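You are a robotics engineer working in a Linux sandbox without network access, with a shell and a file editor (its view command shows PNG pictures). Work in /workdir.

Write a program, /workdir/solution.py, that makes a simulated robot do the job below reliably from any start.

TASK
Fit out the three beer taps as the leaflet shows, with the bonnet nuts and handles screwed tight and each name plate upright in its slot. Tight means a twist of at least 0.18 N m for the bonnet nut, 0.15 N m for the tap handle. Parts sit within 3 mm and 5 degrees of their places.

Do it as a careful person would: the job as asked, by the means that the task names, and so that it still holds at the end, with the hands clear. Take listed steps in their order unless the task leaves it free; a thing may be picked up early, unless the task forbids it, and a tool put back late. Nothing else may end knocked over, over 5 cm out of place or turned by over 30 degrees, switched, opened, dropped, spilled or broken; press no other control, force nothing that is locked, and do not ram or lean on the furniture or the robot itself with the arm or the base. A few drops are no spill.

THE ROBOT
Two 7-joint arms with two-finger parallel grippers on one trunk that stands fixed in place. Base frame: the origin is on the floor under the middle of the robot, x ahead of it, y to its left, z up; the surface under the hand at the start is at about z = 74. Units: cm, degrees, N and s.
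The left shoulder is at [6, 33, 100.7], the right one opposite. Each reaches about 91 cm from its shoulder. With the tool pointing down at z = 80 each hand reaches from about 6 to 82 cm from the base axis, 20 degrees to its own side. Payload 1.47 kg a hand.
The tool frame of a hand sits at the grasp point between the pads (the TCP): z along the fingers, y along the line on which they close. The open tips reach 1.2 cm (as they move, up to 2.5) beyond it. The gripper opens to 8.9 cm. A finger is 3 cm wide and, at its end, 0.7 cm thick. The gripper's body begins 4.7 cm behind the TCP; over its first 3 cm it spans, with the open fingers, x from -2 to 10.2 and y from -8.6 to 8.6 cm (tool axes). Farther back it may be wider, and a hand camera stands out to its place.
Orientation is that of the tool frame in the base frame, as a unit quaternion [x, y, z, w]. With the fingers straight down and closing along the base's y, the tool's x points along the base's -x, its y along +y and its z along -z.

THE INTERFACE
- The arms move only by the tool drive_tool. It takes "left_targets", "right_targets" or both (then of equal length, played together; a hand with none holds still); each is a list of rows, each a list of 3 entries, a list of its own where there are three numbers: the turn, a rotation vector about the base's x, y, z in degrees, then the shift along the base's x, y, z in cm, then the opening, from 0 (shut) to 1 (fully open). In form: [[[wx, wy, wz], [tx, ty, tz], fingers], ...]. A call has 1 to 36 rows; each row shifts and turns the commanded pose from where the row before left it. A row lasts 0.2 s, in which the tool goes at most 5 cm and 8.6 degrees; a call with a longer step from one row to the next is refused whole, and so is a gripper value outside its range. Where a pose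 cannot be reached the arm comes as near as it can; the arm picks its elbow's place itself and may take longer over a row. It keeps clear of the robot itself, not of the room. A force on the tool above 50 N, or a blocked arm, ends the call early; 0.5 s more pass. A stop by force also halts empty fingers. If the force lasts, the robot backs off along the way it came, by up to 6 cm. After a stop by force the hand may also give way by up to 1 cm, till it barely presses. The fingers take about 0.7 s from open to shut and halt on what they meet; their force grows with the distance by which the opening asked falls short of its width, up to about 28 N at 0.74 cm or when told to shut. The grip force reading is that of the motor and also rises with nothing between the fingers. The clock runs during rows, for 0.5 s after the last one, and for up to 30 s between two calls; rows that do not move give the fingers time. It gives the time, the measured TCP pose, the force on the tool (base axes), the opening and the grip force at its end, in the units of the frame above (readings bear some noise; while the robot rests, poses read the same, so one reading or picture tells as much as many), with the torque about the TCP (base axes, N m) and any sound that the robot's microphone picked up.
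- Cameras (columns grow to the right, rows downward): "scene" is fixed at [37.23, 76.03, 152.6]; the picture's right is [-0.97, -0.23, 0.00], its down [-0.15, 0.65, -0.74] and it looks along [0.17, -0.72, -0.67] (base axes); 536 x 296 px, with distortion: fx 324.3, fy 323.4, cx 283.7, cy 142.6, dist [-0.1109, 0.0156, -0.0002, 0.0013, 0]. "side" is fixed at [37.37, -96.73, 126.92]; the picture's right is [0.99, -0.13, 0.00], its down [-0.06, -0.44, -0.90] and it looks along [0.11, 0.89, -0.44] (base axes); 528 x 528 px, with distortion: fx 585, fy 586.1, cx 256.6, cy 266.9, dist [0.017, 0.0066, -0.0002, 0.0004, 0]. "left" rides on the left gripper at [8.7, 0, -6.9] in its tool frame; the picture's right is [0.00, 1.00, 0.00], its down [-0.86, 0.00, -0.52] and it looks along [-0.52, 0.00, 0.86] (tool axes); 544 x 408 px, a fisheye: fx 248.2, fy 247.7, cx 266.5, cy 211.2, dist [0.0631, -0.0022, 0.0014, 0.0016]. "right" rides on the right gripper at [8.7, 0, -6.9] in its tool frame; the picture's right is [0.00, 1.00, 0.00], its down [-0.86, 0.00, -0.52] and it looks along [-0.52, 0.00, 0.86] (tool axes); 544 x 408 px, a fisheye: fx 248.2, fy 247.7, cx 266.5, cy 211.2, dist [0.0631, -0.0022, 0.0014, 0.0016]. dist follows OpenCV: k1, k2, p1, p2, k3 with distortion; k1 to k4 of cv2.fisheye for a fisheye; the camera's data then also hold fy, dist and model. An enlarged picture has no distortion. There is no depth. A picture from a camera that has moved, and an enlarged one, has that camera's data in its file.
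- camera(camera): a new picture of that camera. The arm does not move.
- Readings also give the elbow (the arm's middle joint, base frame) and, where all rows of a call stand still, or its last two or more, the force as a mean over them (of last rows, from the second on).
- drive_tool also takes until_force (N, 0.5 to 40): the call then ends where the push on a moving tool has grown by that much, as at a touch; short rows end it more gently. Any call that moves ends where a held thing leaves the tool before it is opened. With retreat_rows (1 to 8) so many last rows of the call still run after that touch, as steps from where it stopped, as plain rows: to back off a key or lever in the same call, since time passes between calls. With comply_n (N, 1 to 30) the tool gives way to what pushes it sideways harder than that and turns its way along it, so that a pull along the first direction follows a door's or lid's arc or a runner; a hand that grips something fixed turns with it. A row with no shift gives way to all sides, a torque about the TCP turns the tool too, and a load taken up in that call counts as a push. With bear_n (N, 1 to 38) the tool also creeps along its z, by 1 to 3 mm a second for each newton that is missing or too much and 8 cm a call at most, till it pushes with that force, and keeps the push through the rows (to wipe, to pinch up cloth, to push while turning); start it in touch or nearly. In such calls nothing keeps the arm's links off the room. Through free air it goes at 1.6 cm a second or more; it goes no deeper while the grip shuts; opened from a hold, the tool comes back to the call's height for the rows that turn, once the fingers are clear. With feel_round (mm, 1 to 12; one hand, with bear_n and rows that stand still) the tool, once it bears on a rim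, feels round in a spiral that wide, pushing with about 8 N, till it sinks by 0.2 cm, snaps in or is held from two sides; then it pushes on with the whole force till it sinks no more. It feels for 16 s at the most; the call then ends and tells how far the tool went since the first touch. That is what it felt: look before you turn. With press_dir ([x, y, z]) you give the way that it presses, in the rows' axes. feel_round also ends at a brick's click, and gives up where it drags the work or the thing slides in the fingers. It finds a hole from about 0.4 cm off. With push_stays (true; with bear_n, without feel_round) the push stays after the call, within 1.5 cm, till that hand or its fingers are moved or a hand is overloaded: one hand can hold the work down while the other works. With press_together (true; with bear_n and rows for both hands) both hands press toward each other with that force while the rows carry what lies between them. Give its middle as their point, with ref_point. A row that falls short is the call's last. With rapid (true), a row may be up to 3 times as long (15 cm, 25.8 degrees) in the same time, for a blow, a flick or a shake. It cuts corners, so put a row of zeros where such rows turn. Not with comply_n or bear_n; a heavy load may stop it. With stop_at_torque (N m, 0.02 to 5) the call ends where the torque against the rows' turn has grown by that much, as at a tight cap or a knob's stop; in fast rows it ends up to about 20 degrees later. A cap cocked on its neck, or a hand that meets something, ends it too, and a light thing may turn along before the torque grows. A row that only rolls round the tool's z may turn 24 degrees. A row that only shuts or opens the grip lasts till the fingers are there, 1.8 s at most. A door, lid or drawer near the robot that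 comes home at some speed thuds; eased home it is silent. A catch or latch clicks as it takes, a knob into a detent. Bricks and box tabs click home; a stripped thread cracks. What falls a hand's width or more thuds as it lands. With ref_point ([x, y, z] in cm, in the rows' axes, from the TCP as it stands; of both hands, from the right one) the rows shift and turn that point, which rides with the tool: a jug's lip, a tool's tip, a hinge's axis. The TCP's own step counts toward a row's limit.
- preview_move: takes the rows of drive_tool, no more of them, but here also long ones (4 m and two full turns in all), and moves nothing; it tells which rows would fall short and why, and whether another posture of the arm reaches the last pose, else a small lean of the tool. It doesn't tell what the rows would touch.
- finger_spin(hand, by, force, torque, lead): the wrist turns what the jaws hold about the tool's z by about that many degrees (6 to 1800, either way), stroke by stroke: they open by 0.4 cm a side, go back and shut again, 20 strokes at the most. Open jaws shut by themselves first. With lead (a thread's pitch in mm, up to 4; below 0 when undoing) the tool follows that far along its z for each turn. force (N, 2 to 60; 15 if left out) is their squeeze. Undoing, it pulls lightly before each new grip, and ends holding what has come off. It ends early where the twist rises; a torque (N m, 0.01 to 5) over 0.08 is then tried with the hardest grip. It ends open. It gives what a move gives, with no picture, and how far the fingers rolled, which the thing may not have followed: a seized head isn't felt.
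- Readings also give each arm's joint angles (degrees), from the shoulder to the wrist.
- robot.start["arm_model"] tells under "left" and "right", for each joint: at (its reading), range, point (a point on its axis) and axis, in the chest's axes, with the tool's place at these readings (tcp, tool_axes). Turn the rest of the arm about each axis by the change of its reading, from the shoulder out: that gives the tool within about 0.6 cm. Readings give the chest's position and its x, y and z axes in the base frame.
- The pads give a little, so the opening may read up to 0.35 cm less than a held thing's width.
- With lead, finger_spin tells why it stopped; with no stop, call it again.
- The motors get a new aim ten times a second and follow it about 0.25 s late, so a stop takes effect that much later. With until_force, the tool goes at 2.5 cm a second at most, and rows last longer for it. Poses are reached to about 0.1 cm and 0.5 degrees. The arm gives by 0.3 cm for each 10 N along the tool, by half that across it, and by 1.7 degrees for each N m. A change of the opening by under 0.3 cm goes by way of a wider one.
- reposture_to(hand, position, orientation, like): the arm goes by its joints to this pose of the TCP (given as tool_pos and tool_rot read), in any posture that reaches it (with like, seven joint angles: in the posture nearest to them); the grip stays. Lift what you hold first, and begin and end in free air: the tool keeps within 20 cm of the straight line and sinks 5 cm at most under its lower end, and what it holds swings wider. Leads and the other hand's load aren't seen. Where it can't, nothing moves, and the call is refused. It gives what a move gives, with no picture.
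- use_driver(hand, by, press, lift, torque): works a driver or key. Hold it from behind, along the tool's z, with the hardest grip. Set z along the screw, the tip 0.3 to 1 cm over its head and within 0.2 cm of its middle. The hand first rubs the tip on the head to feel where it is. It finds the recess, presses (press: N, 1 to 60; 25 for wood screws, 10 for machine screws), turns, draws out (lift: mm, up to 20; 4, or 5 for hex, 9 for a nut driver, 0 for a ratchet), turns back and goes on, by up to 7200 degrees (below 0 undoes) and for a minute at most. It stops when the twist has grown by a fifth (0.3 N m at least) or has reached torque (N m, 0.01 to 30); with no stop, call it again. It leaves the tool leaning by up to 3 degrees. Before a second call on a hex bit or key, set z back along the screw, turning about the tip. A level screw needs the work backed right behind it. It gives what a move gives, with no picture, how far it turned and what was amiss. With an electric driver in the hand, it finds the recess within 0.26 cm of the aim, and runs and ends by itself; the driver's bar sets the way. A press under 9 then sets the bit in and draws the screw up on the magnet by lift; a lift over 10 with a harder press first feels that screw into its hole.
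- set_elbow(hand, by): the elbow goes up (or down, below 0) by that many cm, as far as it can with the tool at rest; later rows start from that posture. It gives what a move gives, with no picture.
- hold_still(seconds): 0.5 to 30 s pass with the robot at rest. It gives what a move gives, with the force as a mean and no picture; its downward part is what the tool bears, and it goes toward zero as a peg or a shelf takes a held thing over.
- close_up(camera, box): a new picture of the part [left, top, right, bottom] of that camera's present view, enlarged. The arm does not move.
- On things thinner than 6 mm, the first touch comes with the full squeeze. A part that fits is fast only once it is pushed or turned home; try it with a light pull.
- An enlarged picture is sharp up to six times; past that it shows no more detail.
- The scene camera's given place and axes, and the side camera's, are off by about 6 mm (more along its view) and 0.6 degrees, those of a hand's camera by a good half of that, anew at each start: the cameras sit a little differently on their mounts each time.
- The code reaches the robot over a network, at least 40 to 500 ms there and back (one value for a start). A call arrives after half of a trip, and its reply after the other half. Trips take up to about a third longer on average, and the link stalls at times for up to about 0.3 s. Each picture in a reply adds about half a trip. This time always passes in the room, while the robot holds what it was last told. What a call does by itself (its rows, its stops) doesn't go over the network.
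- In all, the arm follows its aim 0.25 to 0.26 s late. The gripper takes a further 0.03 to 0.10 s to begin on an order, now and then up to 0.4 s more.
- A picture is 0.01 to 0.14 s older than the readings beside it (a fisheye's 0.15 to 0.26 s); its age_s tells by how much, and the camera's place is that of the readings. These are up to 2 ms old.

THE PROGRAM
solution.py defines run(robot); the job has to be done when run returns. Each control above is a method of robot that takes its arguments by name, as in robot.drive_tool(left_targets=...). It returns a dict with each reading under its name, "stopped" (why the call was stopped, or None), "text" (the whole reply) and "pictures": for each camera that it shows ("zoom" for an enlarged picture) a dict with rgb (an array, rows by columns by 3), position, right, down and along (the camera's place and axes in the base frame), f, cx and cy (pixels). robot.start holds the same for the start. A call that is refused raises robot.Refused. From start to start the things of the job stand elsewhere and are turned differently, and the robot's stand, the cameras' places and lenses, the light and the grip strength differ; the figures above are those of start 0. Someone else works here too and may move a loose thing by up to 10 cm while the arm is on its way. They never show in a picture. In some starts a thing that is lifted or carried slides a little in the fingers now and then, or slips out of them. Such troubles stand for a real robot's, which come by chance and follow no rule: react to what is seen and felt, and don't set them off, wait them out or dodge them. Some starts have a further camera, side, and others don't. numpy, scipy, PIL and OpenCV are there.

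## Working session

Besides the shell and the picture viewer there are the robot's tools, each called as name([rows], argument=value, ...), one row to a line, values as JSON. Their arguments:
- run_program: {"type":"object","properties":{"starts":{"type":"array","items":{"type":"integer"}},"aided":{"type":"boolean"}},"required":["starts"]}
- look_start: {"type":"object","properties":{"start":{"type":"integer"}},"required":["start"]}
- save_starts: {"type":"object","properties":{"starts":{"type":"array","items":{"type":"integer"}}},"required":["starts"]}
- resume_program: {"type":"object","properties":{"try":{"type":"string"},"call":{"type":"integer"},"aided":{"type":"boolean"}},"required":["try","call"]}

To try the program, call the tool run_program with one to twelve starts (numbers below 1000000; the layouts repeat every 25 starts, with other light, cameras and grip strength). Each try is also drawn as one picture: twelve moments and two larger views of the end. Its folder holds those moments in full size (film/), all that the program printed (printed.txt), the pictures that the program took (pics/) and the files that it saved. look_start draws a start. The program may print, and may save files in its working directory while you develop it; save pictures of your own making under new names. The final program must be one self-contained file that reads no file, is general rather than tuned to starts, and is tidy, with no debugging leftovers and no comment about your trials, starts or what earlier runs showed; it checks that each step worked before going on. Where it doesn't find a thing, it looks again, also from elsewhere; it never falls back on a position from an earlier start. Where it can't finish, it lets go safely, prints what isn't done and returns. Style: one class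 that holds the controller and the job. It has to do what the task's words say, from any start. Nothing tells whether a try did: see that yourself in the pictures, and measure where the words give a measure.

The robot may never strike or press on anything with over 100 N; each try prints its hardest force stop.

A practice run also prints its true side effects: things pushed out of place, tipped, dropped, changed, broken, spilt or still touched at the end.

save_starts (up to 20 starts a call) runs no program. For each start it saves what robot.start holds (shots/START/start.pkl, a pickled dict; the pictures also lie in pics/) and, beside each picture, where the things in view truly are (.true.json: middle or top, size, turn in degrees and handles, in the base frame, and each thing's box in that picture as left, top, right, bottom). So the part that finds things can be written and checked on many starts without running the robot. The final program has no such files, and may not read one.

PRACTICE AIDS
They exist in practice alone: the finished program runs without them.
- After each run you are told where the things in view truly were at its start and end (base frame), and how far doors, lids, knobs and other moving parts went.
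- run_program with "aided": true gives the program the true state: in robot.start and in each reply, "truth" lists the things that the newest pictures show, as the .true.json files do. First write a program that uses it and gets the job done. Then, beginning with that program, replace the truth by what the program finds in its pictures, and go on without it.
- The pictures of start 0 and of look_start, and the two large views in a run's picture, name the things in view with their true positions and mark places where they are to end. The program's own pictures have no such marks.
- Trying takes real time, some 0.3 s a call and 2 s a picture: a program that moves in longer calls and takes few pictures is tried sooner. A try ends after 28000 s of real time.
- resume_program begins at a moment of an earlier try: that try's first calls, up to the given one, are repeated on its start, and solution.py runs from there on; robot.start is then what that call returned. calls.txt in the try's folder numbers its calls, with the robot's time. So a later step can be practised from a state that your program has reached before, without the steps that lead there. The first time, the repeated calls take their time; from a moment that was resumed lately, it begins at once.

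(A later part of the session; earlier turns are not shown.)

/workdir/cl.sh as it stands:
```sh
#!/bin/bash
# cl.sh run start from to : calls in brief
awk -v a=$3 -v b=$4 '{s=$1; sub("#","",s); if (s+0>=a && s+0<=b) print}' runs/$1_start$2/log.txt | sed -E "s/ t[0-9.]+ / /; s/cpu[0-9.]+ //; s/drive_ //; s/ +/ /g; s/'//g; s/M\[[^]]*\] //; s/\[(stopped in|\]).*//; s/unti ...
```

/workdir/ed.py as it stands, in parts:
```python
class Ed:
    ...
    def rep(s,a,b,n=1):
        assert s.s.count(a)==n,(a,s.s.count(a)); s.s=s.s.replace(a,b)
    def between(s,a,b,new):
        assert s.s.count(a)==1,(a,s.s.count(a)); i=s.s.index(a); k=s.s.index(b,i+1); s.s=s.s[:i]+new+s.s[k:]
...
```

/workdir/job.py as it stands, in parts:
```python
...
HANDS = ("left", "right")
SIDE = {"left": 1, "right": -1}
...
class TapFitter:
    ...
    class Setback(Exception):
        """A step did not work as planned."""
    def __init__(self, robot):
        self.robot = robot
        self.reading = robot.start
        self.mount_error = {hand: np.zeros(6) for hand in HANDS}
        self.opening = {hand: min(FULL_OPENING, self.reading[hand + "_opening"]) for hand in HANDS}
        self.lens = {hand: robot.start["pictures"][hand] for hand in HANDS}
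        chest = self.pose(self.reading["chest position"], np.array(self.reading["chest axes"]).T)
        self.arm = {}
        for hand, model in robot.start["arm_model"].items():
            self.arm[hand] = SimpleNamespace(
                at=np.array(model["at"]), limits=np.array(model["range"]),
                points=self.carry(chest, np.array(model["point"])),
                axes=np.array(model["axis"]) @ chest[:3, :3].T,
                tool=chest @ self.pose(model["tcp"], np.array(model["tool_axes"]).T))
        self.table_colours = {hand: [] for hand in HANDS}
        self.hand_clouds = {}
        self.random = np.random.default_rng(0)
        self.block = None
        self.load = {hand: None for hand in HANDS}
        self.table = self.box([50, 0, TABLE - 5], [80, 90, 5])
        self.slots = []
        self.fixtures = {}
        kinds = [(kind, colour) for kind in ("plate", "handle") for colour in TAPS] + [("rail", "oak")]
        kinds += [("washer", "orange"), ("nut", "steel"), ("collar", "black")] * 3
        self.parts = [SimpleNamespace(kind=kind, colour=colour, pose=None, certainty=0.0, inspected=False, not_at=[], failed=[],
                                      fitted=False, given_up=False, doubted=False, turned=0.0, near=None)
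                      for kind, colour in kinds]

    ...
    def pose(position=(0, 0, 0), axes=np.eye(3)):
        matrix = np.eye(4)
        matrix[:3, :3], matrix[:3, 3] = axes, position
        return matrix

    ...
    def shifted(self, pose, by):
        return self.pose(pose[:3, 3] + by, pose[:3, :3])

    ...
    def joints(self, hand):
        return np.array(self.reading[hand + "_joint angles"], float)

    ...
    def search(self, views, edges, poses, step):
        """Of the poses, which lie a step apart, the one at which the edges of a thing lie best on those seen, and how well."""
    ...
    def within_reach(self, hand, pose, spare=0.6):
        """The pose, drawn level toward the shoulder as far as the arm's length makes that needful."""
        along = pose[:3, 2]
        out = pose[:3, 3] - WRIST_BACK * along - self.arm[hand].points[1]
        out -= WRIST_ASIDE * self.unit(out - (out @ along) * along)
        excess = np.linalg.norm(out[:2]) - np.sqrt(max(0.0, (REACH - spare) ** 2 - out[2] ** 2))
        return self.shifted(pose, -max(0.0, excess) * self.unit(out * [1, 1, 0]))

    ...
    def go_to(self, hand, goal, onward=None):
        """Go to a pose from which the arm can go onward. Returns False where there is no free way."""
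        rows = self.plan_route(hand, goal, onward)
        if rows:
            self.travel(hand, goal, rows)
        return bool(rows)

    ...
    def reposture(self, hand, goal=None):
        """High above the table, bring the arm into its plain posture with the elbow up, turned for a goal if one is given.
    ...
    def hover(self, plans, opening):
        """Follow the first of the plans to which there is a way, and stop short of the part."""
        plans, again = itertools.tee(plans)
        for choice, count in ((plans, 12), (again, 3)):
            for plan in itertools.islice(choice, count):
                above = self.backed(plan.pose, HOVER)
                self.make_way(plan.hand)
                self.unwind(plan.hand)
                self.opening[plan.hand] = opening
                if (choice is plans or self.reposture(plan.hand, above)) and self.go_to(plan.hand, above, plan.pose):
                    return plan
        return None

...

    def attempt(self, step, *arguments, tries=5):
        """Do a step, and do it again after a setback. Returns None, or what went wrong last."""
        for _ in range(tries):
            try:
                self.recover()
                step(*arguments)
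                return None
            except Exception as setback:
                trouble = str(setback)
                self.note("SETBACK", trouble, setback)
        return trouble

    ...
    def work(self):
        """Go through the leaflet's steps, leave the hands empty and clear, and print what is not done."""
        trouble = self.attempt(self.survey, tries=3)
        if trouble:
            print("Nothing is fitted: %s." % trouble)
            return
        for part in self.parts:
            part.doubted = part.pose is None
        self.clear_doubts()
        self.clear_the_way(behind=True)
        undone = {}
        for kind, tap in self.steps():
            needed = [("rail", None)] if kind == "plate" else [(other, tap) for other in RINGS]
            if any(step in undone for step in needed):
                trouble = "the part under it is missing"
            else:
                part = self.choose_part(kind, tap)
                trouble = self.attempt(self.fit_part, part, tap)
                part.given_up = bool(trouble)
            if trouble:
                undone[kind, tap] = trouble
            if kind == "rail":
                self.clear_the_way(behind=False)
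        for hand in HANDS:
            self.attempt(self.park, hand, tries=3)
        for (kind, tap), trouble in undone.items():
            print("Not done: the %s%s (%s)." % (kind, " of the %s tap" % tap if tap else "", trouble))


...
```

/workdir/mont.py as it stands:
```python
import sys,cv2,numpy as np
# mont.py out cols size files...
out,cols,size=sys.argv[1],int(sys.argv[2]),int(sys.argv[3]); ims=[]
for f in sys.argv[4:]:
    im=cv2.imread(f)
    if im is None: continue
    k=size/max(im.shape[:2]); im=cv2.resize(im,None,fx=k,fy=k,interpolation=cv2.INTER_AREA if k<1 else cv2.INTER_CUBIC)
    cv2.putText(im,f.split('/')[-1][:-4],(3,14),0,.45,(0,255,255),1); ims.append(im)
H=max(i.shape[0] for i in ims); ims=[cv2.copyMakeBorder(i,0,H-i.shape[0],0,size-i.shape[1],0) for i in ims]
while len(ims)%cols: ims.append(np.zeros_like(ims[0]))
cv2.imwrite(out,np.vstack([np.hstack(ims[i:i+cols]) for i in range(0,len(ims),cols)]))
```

```bash
cd /workdir && ./cl.sh 037 159 137 147 170; ./cl.sh 037 165 506 512 170;  grep -E "#51[34] " runs/037_start165/log.txt | cut -c1-700 | grep -v SETBACK;  sed -n '/def can_follow/,/def grip/p;/def routes/,/def view_from/p' job.py
```

```text
#137 seen collar 1.00 moved [ 0.11 0.11 -0.03] [-0. 0. -0.01] true None
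#137 seen collar 1.00 moved [ 0.11 0.11 -0.03] [-0. 0. -0.01] true None
#137 ===== fit_part plate green
 #138 l rows19 rel[-20.55 46.05 31.92] z[-0. 0. -1.] op0.01 F[1.0, -0.4, 0.0] j[ 44 -55 -49 124 -39 97 6] 
 #139 r rows36 rel[ -7.47 -27.15 11.9 ] z[-0. 0. -1.] op7.08 F[-0.5, -0.3, 0.6] j[ 120 -92 -74 128 -82 104 -112] 
#140 seen plate 1.00 moved [-0.02 0.01 0.01] [ 0.01 -0.01 0.4 ] true None
 #141 r rows5 {uf: 6} rel[ -7.66 -26.94 9.55] z[ 0. -0. -1.] op7.08 F[-0.5, 0.3, 0.6] j[ 119 -93 -77 129 -84 102 -112] 
 #142 r rows9 {uf: 6} rel[ -7.44 -27.03 5.62] z[ 0. -0.01 -1. ] op7.08 F[-0.7, -0.3, 0.4] j[ 118 -95 -82 130 -89 99 -113] 
 #143 r rows2 {uf: 6} rel[ -7.51 -26.96 5.06] z[-0. 0.01 -1. ] op7.08 F[0.0, 0.5, 0.1] j[ 118 -96 -83 130 -90 99 -112] 
 #144 r rows1 rel[ -7.52 -26.96 5.07] z[-0. 0. -1.] op6.0 F[0.4, 0.3, 0.3] j[ 118 -96 -83 130 -90 99 -112] 
 #145 r rows4 {uf: 12} rel[ -7.52 -26.94 9.19] z[-0. 0. -1.] op6.0 F[-0.5, -0.1, 0.4] j[ 119 -94 -77 129 -85 102 -112] 
 #146 r rows8 rel[ -8.46 -26.71 34.14] z[-0. 0.01 -1. ] op0.02 F[-0.1, 0.6, -0.6] j[ 130 -72 -52 104 -60 119 -113] SR 8 : the held thing left the tool; 
#146 SETBACK the plate slipped out
 #147 r rows4 rel[ -8.36 -26.78 39.19] z[-0. 0.01 -1. ] op0.02 F[-0.2, 0.1, 0.1] j[ 133 -66 -51 94 -58 123 -115] 
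 #506 finger r rows0 {by: 360, force: 15, torque: 0.25, lead: 1.55} rel[-7.92 -0. 19.52] z[-0.01 -0. -1. ] op4.08 F[1.2, 0.2, -0.7] j[ 4 50 58 69 -40 82 -121] the twist a
#506 spin the twist at the wrist rose to the torque asked for 88.0 3
 #507 r rows4 rel[-7.83 0.08 24.61] z[-0.01 -0. -1. ] op4.08 F[0.1, 0.1, -0.4] j[ 8 48 58 60 -39 89 -124] 
#508 seen handle 0.85 moved [ 0.07 -0.03 -0.01] [-0.05 0.53 -0. ] true None
#508 ===== fit_part handle blue
 #509 r rows36 rel[-27.39 -49.67 31.08] z[-0. 0. -1.] op4.08 F[-0.1, -1.0, 0.2] j[-70 -39 37 129 22 84 61] 
 #510 r rows8 rel[-30.56 -57.92 32.09] z[-0. -0. -1.] op4.08 F[-0.5, -0.8, 0.0] j[-88 -38 39 126 23 86 93] 
 #511 l rows19 rel[-24.74 -25.34 8.12] z[ 0.61 0.35 -0.71] op3.86 F[0.0, 0.0, 0.6] j[-78 -57 134 82 -7 60 104] 
#512 seen handle 0.98 moved [-0.07 -0.1 -0.28] [ 0.37 -0.66 -0.27] true None
   #513 t1189.8 cpu0.3 drive_ l rows8 {} rel[-24.99 -25.36  32.15] z[ 0.61  0.35 -0.71] op3.86 F[0.1, 0.4, 0.4] M[0.01, 0.02, -0.02] j[-94 -37 159  62 -32  90 100]  ['left hand out of reach, approached as far as the arm can: row 6 (row 6: the arm would meet the other arm; short by 1.6 cm and 0.0 degrees)']
   #514 t1190.9 cpu0.2 drive_ l rows3 {} rel[-24.99 -25.36  32.12] z[ 0.61  0.35 -0.71] op3.86 F[0.3, -0.7, -0.6] M[0.0, 0.0, -0.01] j[-94 -37 159  62 -32  90 100]  ['left hand out of reach, approached as far as the arm can: row 1 (row 1: the arm would meet the other arm; short by 1.9 cm and 0.0 degrees)']
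    def can_follow(self, hand, poses, shapes):
        """Whether the arm can follow a path from where it stands, with its wrist clear of the shapes."""
        angles = self.joints(hand)
        points = self.forward(hand, angles)[1]
        wrists = [points[5]]
        for pose in poses:
            angles = self.solve(hand, pose, angles, reach=max(REACH, np.linalg.norm(points[5] - points[1]) + 0.1))
            if not self.within_limits(hand, angles, margin=1.0):
                return False
            wrists.append(self.forward(hand, angles)[1][5])
        gaps = self.distances(np.array(wrists), shapes, WRIST_ROOM)
        return gaps.min() > gaps[0] - 0.5

    # ------------------------------------------------------------------ moving

    def tool(self, hand):
        return self.pose(self.reading[hand + "_tool_pos"], Rotation.from_quat(self.reading[hand + "_tool_rot"]).as_matrix())

    def joints(self, hand):
        return np.array(self.reading[hand + "_joint angles"], float)

    def call(self, name, **arguments):
        try:
            reply = getattr(self.robot, name)(**arguments)
        except self.robot.Refused as refusal:
            raise self.Setback("%s was refused: %s" % (name, refusal)) from refusal
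        if "left_tool_pos" in reply:
            self.reading = reply
        return reply

    def follow(self, hand, poses, opening=None, **options):
        """Drive from where the tool stands through the poses, one row each. Returns why the arm stopped, or None."""
        if opening is not None:
            self.opening[hand] = opening
        fingers = float(self.opening[hand] / FULL_OPENING)
        rows = [[self.turn_of(pose[:3, :3] @ last[:3, :3].T).tolist(), (pose[:3, 3] - last[:3, 3]).tolist(), fingers]
                for last, pose in zip([self.tool(hand), *poses], poses)]
        for first in range(0, len(rows), 36):
            stopped = self.call("drive_tool", **{hand + "_targets": rows[first:first + 36]}, **options)["stopped"]
            if stopped:
                return stopped
        return None

    def grip(self, hand, opening):
    def routes(self, hand, start, goal):
        """Lists of corners between two poses: straight, over the top, and then by way of random points."""
        yield [goal]
        ends = np.array([start[:3, 3], goal[:3, 3]])
        for height in np.arange(ends[:, 2].max(), 116, 3.0):
            yield [self.within_reach(hand, self.shifted(end, Z * (height - end[2, 3]))) for end in (start, goal)] + [goal]
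        for attempt in range(40):
            tops = [self.shifted(end, Z * self.random.uniform(0, max(1, 101 - end[2, 3]))) for end in (start, goal)]
            via = ends[0] + self.random.uniform(0.1, 0.9) * (ends[1] - ends[0]) + self.random.uniform([-14, -8, 0], [3, 8, 0])
            via[2] = self.random.uniform(92, 106)
            yield [self.within_reach(hand, pose) for pose in (tops[0], self.pose(via, tops[attempt % 2][:3, :3]), tops[1])] + [goal]

    def plan_route(self, hand, goal, onward=None):
        """The rows of a route to the goal that keeps clear of everything and from whose end the arm can go onward, or None."""
        beyond = [] if onward is None else self.line(goal, onward)
        start, cloud = self.tool(hand), self.moving_cloud(hand)
        shapes = self.obstacles() + [self.table]
        end_gaps = self.clearances(cloud, [start, goal], shapes)
        for corners in self.routes(hand, start, goal):
            for extra_twist in (0, 1):
                legs = [(a, b, extra_twist * (np.abs(a - b)[:3, :3].max() > 1e-6))
                        for a, b in zip([start] + corners, corners) if np.abs(a - b).max() > 1e-6]
                rows = [pose for a, b, twist in legs for pose in self.line(a, b, twist) + [b]][:-1]
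                if not rows:
                    return [goal]
                if not self.can_follow(hand, rows + beyond, shapes):
                    continue
                fine = np.array([pose for leg in legs for pose in self.line(*leg, step=1.5)])
                wanted = np.full(len(fine), 1.8)
                for gap, end in zip(end_gaps, (start, goal)):
                    aside = np.linalg.norm(fine[:, :2, 3] - end[:2, 3], axis=1) + 5 * np.abs(fine - end)[:, :3, :3].max((1, 2))
                    wanted = np.minimum(wanted, min(gap - 0.15, 0.5) + 0.25 * aside)
                if all(np.all(self.clearances(cloud, fine[first::5], shapes) >= wanted[first::5]) for first in range(min(5, len(fine)))):
                    return rows
        return None

    def go_to(self, hand, goal, onward=None):
        """Go to a pose from which the arm can go onward. Returns False where there is no free way."""
        rows = self.plan_route(hand, goal, onward)
        if rows:
            self.travel(hand, goal, rows)
        return bool(rows)

    def travel(self, hand, goal, rows):
        stopped = self.follow(hand, rows + [goal] * 2)
        error = np.linalg.inv(goal) @ self.tool(hand)
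        if self.load[hand] is not None and not self.holds(hand):
            raise self.Setback("the %s slipped out" % self.load[hand].kind)
        if stopped or np.linalg.norm(error[:3, 3]) > 1.5 or np.linalg.norm(self.turn_of(error)) > 5:
            raise self.Setback("the %s arm did not arrive" % hand)

    def is_parked(self, hand):
        return np.linalg.norm(self.tool(hand)[:3, 3] - PARKING * [1, SIDE[hand], 1]) < 3

    def park(self, hand):
        """Take an arm to its own side, out of the other's way."""
        self.unwind(hand)
        if not self.is_parked(hand):
            poses = [self.pose(PARKING * [1, SIDE[hand], 1], self.downward(yaw)) for yaw in range(0, 360, 30)]
            poses = [pose for pose in poses if self.posture(hand, pose, margin=40) is not None]
            self.travel_to_any(hand, sorted(poses, key=lambda pose: -np.sum(pose[:3, :3] * self.tool(hand)[:3, :3])))

    def travel_to_any(self, hand, poses, down=0.0):
        """Go to the first of the poses to which there is a free way, with so much left to go down, and return it."""
        poses, again = itertools.tee(itertools.islice(poses, 5))
        for choice in (poses, again):
            for pose in choice:
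                if (choice is poses or self.reposture(hand, pose)) and self.go_to(hand, pose, self.shifted(pose, -Z * down)):
                    return pose
        raise self.Setback("no free way for the %s arm" % hand)

    def unwind(self, hand):
        """Long moves let the upper arm drift round its own axis, or the wrist flip over: undo that."""
        angles = self.joints(hand)
        if abs(angles[2]) > 60 or angles[5] < -10:
            self.reposture(hand)

    def rise(self, hand):
        """Take a hand high above the table; where no route is found, straight up as far as the arm follows."""
        tool = self.tool(hand)
        for height, most in itertools.product((108, 104, 101), (46, 56)):
            high = self.within_reach(hand, self.pose([min(tool[0, 3], most), tool[1, 3], max(tool[2, 3], height)], tool[:3, :3]))
            if self.go_to(hand, high):
                return
        high = self.within_reach(hand, self.shifted(tool, Z * max(0, 104 - tool[2, 3])))
        if self.clearances(self.moving_cloud(hand), self.line(tool, high, step=1.0), self.obstacles()).min() > 0.3:
            self.creep(hand, high, force=10)

    def reposture(self, hand, goal=None):
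        """High above the table, bring the arm into its plain posture with the elbow up, turned for a goal if one is given.

        Returns whether that could be done."""
        self.rise(hand)
        high, part = self.tool(hand), self.load[hand]
        axes = high[:3, :3] if part is not None and part.kind == "rail" else self.turn(self.swing(high[:3, 2], -Z)) @ high[:3, :3]
        plain = [self.pose(high[:3, 3], self.turn(Z * yaw) @ axes) for yaw in (0, 45, -45, 90, -90, 135, -135, 180)]
        if goal is None:
            return self.swing_to_any(hand, plain, 20)
        poses = [self.pose([x, goal[1, 3], z], goal[:3, :3]) for z in (106, 102) for x in (46, 52, 40)]
        return self.swing_to_any(hand, poses, 10) or self.swing_to_any(hand, plain, 20) and self.swing_to_any(hand, poses, 10)

    def swing_to_any(self, hand, poses, margin):
        """From high up, go by the joints to the first of the poses that the arm takes on. Returns whether there was one."""
        for pose in poses if self.tool(hand)[2, 3] > 99 else []:
            pose = self.within_reach(hand, pose)
            like = self.posture(hand, pose, margin)
            if like is not None:
                with contextlib.suppress(self.Setback):
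                    self.call("reposture_to", hand=hand, position=pose[:3, 3].tolist(),
                              orientation=Rotation.from_matrix(pose[:3, :3]).as_quat().tolist(), like=like.tolist())
                    return True
        return False

    def view_from(self, hand, eye, target, yaw=None):
```

```bash
cd /workdir && cat > t46.py <<'E'
import re,glob
n=0;H=[]
for f in sorted(glob.glob('runs/03[67]_*/log.txt')):
    L=[l for l in open(f) if l.startswith('   #')]; held=None
    for i,l in enumerate(L):
        m=re.search(r'#(\d+) \S+ \S+ (\w+) (\w) rows(\d+) (\{.*?\}) rel\[(.*?)\] z\[(.*?)\] op(\S+).*j\[(.*?)\]',l)
        if not m: continue
        z=float(m[6].split()[2]); op=float(m[8])
        if held is None and m[4]=='4' and "'until_force': 12" in m[5] and op>.5: held=[op,m[1],m[9],m[3],0,0,m[6]]; n+=1; continue
        if held:
            held[4]=max(held[4],z); held[5]+=m[2]=='repost'
            if abs(op-held[0])>.5:
                H.append(held[4])
                if held[5] or held[4]>29: print(f[5:8],f[14:17],*[re.sub(' +',' ',str(x)) for x in held])
                held=None
import numpy as np; print(n,np.percentile(H,[25,50,75,90]))
E
python3 t46.py; sed -n '/def solve/,/def can_follow/p' job.py; grep -n "^PARKING" job.py; ./cl.sh 037 159 100 139 120 | grep " r rows" | tail -3
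```

```text
036 139 6.0 126  145 -56 -112 98 -69 57 -126 r 33.95 1  -2.88 -32.06 9.45
036 149 2.71 808  6 8 -13 125 22 50 68 l 31.7 0 -17.37 33.03 12.45
037 153 6.0 109  121 -55 -98 123 -77 58 -118 r 34.13 1  -7.91 -27.05 9.34
037 159 6.0 145  119 -94 -77 129 -85 102 -112 r 34.14 0  -7.52 -26.94 9.19
037 162 6.01 86  126 -39 -105 123 -48 55 48 r 34.14 1  -7.74 -26.91 8.91
037 165 5.99 85  146 -49 -118 95 -37 77 36 r 34.1 2  -7.47 -27.11 9.38
431 [17.24  17.41  18.015 23.03 ]
    def solve(self, hand, pose, angles, rounds=6, elbow_pull=0.0, reach=REACH):
        """Joint angles near the given ones for a pose, or None where the arm does not get there."""
        angles = np.array(angles, float)
        for _ in range(rounds):
            tool, points, axes = self.forward(hand, angles)
            error = np.r_[(pose[:3, 3] - tool[:3, 3]) / 20, np.radians(self.turn_of(pose @ np.linalg.inv(tool)))]
            if np.abs(error).max() < 0.004:
                return angles if np.linalg.norm(points[5] - points[1]) < reach else None
            jacobian = np.vstack([np.cross(axes, tool[:3, 3] - points).T / 20, axes.T])
            inverse = jacobian.T @ np.linalg.inv(jacobian @ jacobian.T + 0.002 * np.eye(6))
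            upright = np.zeros(7)
            upright[2] = -elbow_pull * np.radians(angles[2])
            step = np.degrees(inverse @ (error - jacobian @ upright) + upright)
            angles += step * min(1.0, 25 / np.abs(step).max())
        return None

    def within_limits(self, hand, angles, margin=6.0):
        limits = self.arm[hand].limits
        return angles is not None and bool(np.all((angles > limits[:, 0] + margin) & (angles < limits[:, 1] - margin)))

    def posture(self, hand, pose, margin=10.0):
        """Joint angles for a pose with the elbow up, or None where it is out of reach."""
        arm = self.arm[hand]
        out = pose[:3, 3] - WRIST_BACK * pose[:3, 2] - arm.points[1]
        if not 24 < np.linalg.norm(out) < REACH + WRIST_ASIDE:
            return None
        angles = np.array([np.degrees(np.arctan2(out[1], out[0])) * arm.axes[0, 2], 0, 0, 95, 0, 70, 0])
        tool, _, axes = self.forward(hand, angles)
        swung = self.turn(self.swing(tool[:3, 2], pose[:3, 2])) @ tool[:3, :3]
        angles[6] = self.turn_of(swung.T @ pose[:3, :3])[2] * np.sign(axes[6] @ tool[:3, 2])
        angles = self.solve(hand, pose, angles, rounds=14, elbow_pull=0.1)
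        if angles is not None:
            angles[6] = (angles[6] + 180) % 360 - 180
        return angles if self.within_limits(hand, angles, margin) else None

    def line(self, start, end, extra_twist=0, step=4.5, turn=8.0):
        """Poses along a straight move, one for each row; extra_twist takes the wrist the other way round."""
        swing = self.swing(start[:3, 2], end[:3, 2])
        twist = self.turn_of((self.turn(swing) @ start[:3, :3]).T @ end[:3, :3])[2]
        twist -= 360 * extra_twist * np.sign(twist)
        shift = end[:3, 3] - start[:3, 3]
        rows = int(max(1, np.ceil(np.linalg.norm(shift) / step), np.ceil(np.hypot(np.linalg.norm(swing), twist) / turn)))
        return [self.pose(start[:3, 3] + t * shift, self.turn(t * swing) @ start[:3, :3] @ self.turn(Z * t * twist))
                for t in np.arange(1, rows + 1) / rows]

    def can_follow(self, hand, poses, shapes):
79:PARKING = np.array([34.0, 52.0, 106.0])
 #139 r rows36 rel[ -7.47 -27.15 11.9 ] z[-0. 0. -1.] op7.08 F[-0.5, -0.3, 0.6] j[ 120 -92 -74 128 -82 104 -112] 
```

```bash
cd /workdir && cat > e1.py <<'E'
from ed import Ed
with Ed() as e:
    e.rep('''                if (choice is plans or self.reposture(plan.hand, above)) and self.go_to(plan.hand, above, plan.pose):
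                    return plan
''','''                arrived = (choice is plans or self.reposture(plan.hand, above)) and self.go_to(plan.hand, above, plan.pose)
                if arrived and choice is plans and self.is_wound(plan.hand):
                    self.reposture(plan.hand, above)
                    arrived = self.go_to(plan.hand, above, plan.pose)
                if arrived:
                    return plan
''')
    e.rep('''        """Follow the first of the plans to which there is a way, and stop short of the part."""
''','''        """Follow the first of the plans to which there is a way, and stop short of the part, in a posture fit for carrying it."""
''')
    e.between('''    def unwind(self, hand):''','''        high = self.within_reach(hand, self.shifted(tool, Z * max(0, 104''','''    def is_wound(self, hand):
        """Long moves let the upper arm drift round its own axis, or the wrist flip over."""
        angles = self.joints(hand)
        return abs(angles[2]) > 60 or angles[5] < -10

    def unwind(self, hand):
        if self.is_wound(hand):
            self.reposture(hand)

    def rise(self, hand):
        """Take a hand high above the table, away from the other arm; where no route is found, straight up as far as it follows."""
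        tool = self.tool(hand)
        side = SIDE[hand] * max(SIDE[hand] * tool[1, 3], -5)
        for y, height, most in itertools.product(dict.fromkeys((side, tool[1, 3])), (108, 104, 101), (46, 56)):
            high = self.within_reach(hand, self.pose([min(tool[0, 3], most), y, max(tool[2, 3], height)], tool[:3, :3]))
            if self.go_to(hand, high):
                return
''')
    e.rep('''        """Go to a pose from which the arm can go onward. Returns False where there is no free way."""
        rows =''','''        """Go to a pose from which the arm can go onward. Returns False where there is no free way, or it was missed twice."""
        if sum(np.abs(goal - pose).max() < 0.3 for pose in self.missed[hand]) > 1:
            return False
        rows =''')
    e.rep('''            raise self.Setback("the %s arm did not arrive" % hand)
''','''            self.missed[hand].append(goal)
            raise self.Setback("the %s arm did not arrive" % hand)
''')
    e.rep('''        self.load = {hand: None for hand in HANDS}
''','''        self.load = {hand: None for hand in HANDS}
        self.missed = {hand: [] for hand in HANDS}
''')
    e.rep('''            if trouble:
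                undone[kind, tap] = trouble
''','''            if trouble:
                undone[kind, tap] = trouble
            else:
                self.missed = {hand: [] for hand in HANDS}
''')
    e.rep("def attempt(self, step, *arguments, tries=5):","def attempt(self, step, *arguments, tries=7):")
E
cat ed.py; python3 e1.py; sed -n '/def is_wound/,/def reposture/p' job.py; cat >> t46.py <<'E'
c=w=0
for f in sorted(glob.glob('runs/03[67]_*/log.txt')):
    for l in open(f):
        m=re.search(r'#(\d+) \S+ \S+ (\w+) (\w) rows4 (\{.until_force.: 12\}) rel\[(.*?)\] z\[(.*?)\] op(\S+).*j\[(.*?)\]',l)
        if m and float(m[7])>.5:
            j=[int(x) for x in m[8].split()]; c+=1; w+=abs(j[2])>60 or j[5]<-10
print(c,w)
E
python3 t46.py | tail -1
```

```text
class Ed:
    def __init__(s,f='/workdir/job.py'): s.f=f; s.s=open(f).read()
    def rep(s,a,b,n=1):
        assert s.s.count(a)==n,(a,s.s.count(a)); s.s=s.s.replace(a,b)
    def between(s,a,b,new):
        assert s.s.count(a)==1,(a,s.s.count(a)); i=s.s.index(a); k=s.s.index(b,i+1); s.s=s.s[:i]+new+s.s[k:]
    def __enter__(s): return s
    def __exit__(s,t,*a):
        if t is None: compile(s.s,s.f,'exec'); open(s.f,'w').write(s.s)
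    def is_wound(self, hand):
        """Long moves let the upper arm drift round its own axis, or the wrist flip over."""
        angles = self.joints(hand)
        return abs(angles[2]) > 60 or angles[5] < -10

    def unwind(self, hand):
        if self.is_wound(hand):
            self.reposture(hand)

    def rise(self, hand):
        """Take a hand high above the table, away from the other arm; where no route is found, straight up as far as it follows."""
        tool = self.tool(hand)
        side = SIDE[hand] * max(SIDE[hand] * tool[1, 3], -5)
        for y, height, most in itertools.product(dict.fromkeys((side, tool[1, 3])), (108, 104, 101), (46, 56)):
            high = self.within_reach(hand, self.pose([min(tool[0, 3], most), y, max(tool[2, 3], height)], tool[:3, :3]))
            if self.go_to(hand, high):
                return
        high = self.within_reach(hand, self.shifted(tool, Z * max(0, 104 - tool[2, 3])))
        if self.clearances(self.moving_cloud(hand), self.line(tool, high, step=1.0), self.obstacles()).min() > 0.3:
            self.creep(hand, high, force=10)

    def reposture(self, hand, goal=None):
442 32
```

```bash
cd /workdir && ./cl.sh 037 150 360 372 130 | grep "^#" | uniq; ./cl.sh 037 151 72 88 130 | grep "^#" | uniq; ./cl.sh 037 163 145 152 140; python3 mont.py m.png 4 330 runs/037_start150/ov/036[2-6]_collar.jpg runs/037_start151/ov/007[6-9]_handle.jpg
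```

```text
#362 seen collar held 0.53 moved [ 0.31 -1.04 -0. ] [17.4 4.65 0.04] true None
#362 SETBACK the collar is not seen in the fingers
#365 seen collar held 1.00 moved [ 0.06 -0.01 0.07] [1.1 0.32 0. ] true None
#76 seen handle held 0.00 moved [ 0.13 -0.02 0.11] [-1. -0.18 -0.48] true None
#76 SETBACK the handle is not seen in the fingers
#79 seen handle held 0.00 moved [0.11 0.01 0.1 ] [-0.82 -0.02 -0.39] true None
#82 seen handle held 0.00 moved [0.09 0. 0.07] [-0.67 0.3 -0.33] true None
 #145 l rows6 {uf: 2.5} rel[-9.2 14.83 2.94] z[ 0.13 -0.48 -0.87] op2.35 F[0.4, 0.5, -0.2] j[ -2 10 4 145 64 31 49] SR 4 : the force on the 
 #146 l rows1 rel[-9.2 14.83 2.94] z[ 0.13 -0.48 -0.87] op1.59 F[-0.6, 0.1, 0.9] j[ -2 10 4 145 64 31 49] 
 #147 l rows4 {uf: 12} rel[-9.21 14.79 6.95] z[ 0.13 -0.48 -0.87] op1.59 F[0.1, 0.0, -1.0] j[ -2 3 3 146 55 36 58] 
#147 SETBACK no free way for the left arm
 #148 l rows4 {uf: 12} rel[-9.21 14.8 10.9 ] z[ 0.13 -0.48 -0.87] op1.59 F[-0.9, 0.3, 0.1] j[ -3 -4 2 146 48 40 66] 
 #149 l rows14 rel[-20.16 -2.49 5.99] z[ 0.13 -0.48 -0.87] op1.59 F[-0.3, 0.6, 0.8] j[ 19 -3 23 156 88 16 63] 
#150 seen washer held 0.93 moved [ 0.09 -0.13 -0.02] [-0.25 -0.07 -0. ] true None
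 #151 l rows1 {uf: 6} rel[-20.04 -2.7 6.02] z[ 0.14 -0.48 -0.87] op1.59 F[-0.1, 0.0, 0.8] j[ 19 -3 23 156 88 16 63] 
 #152 l rows13 {uf: 3} rel[-20.05 -2.91 2.96] z[ 0.13 -0.48 -0.87] op1.59 F[0.7, 1.6, -0.4] j[ 19 6 23 152 102 14 48] SR 13 : the force on t
```

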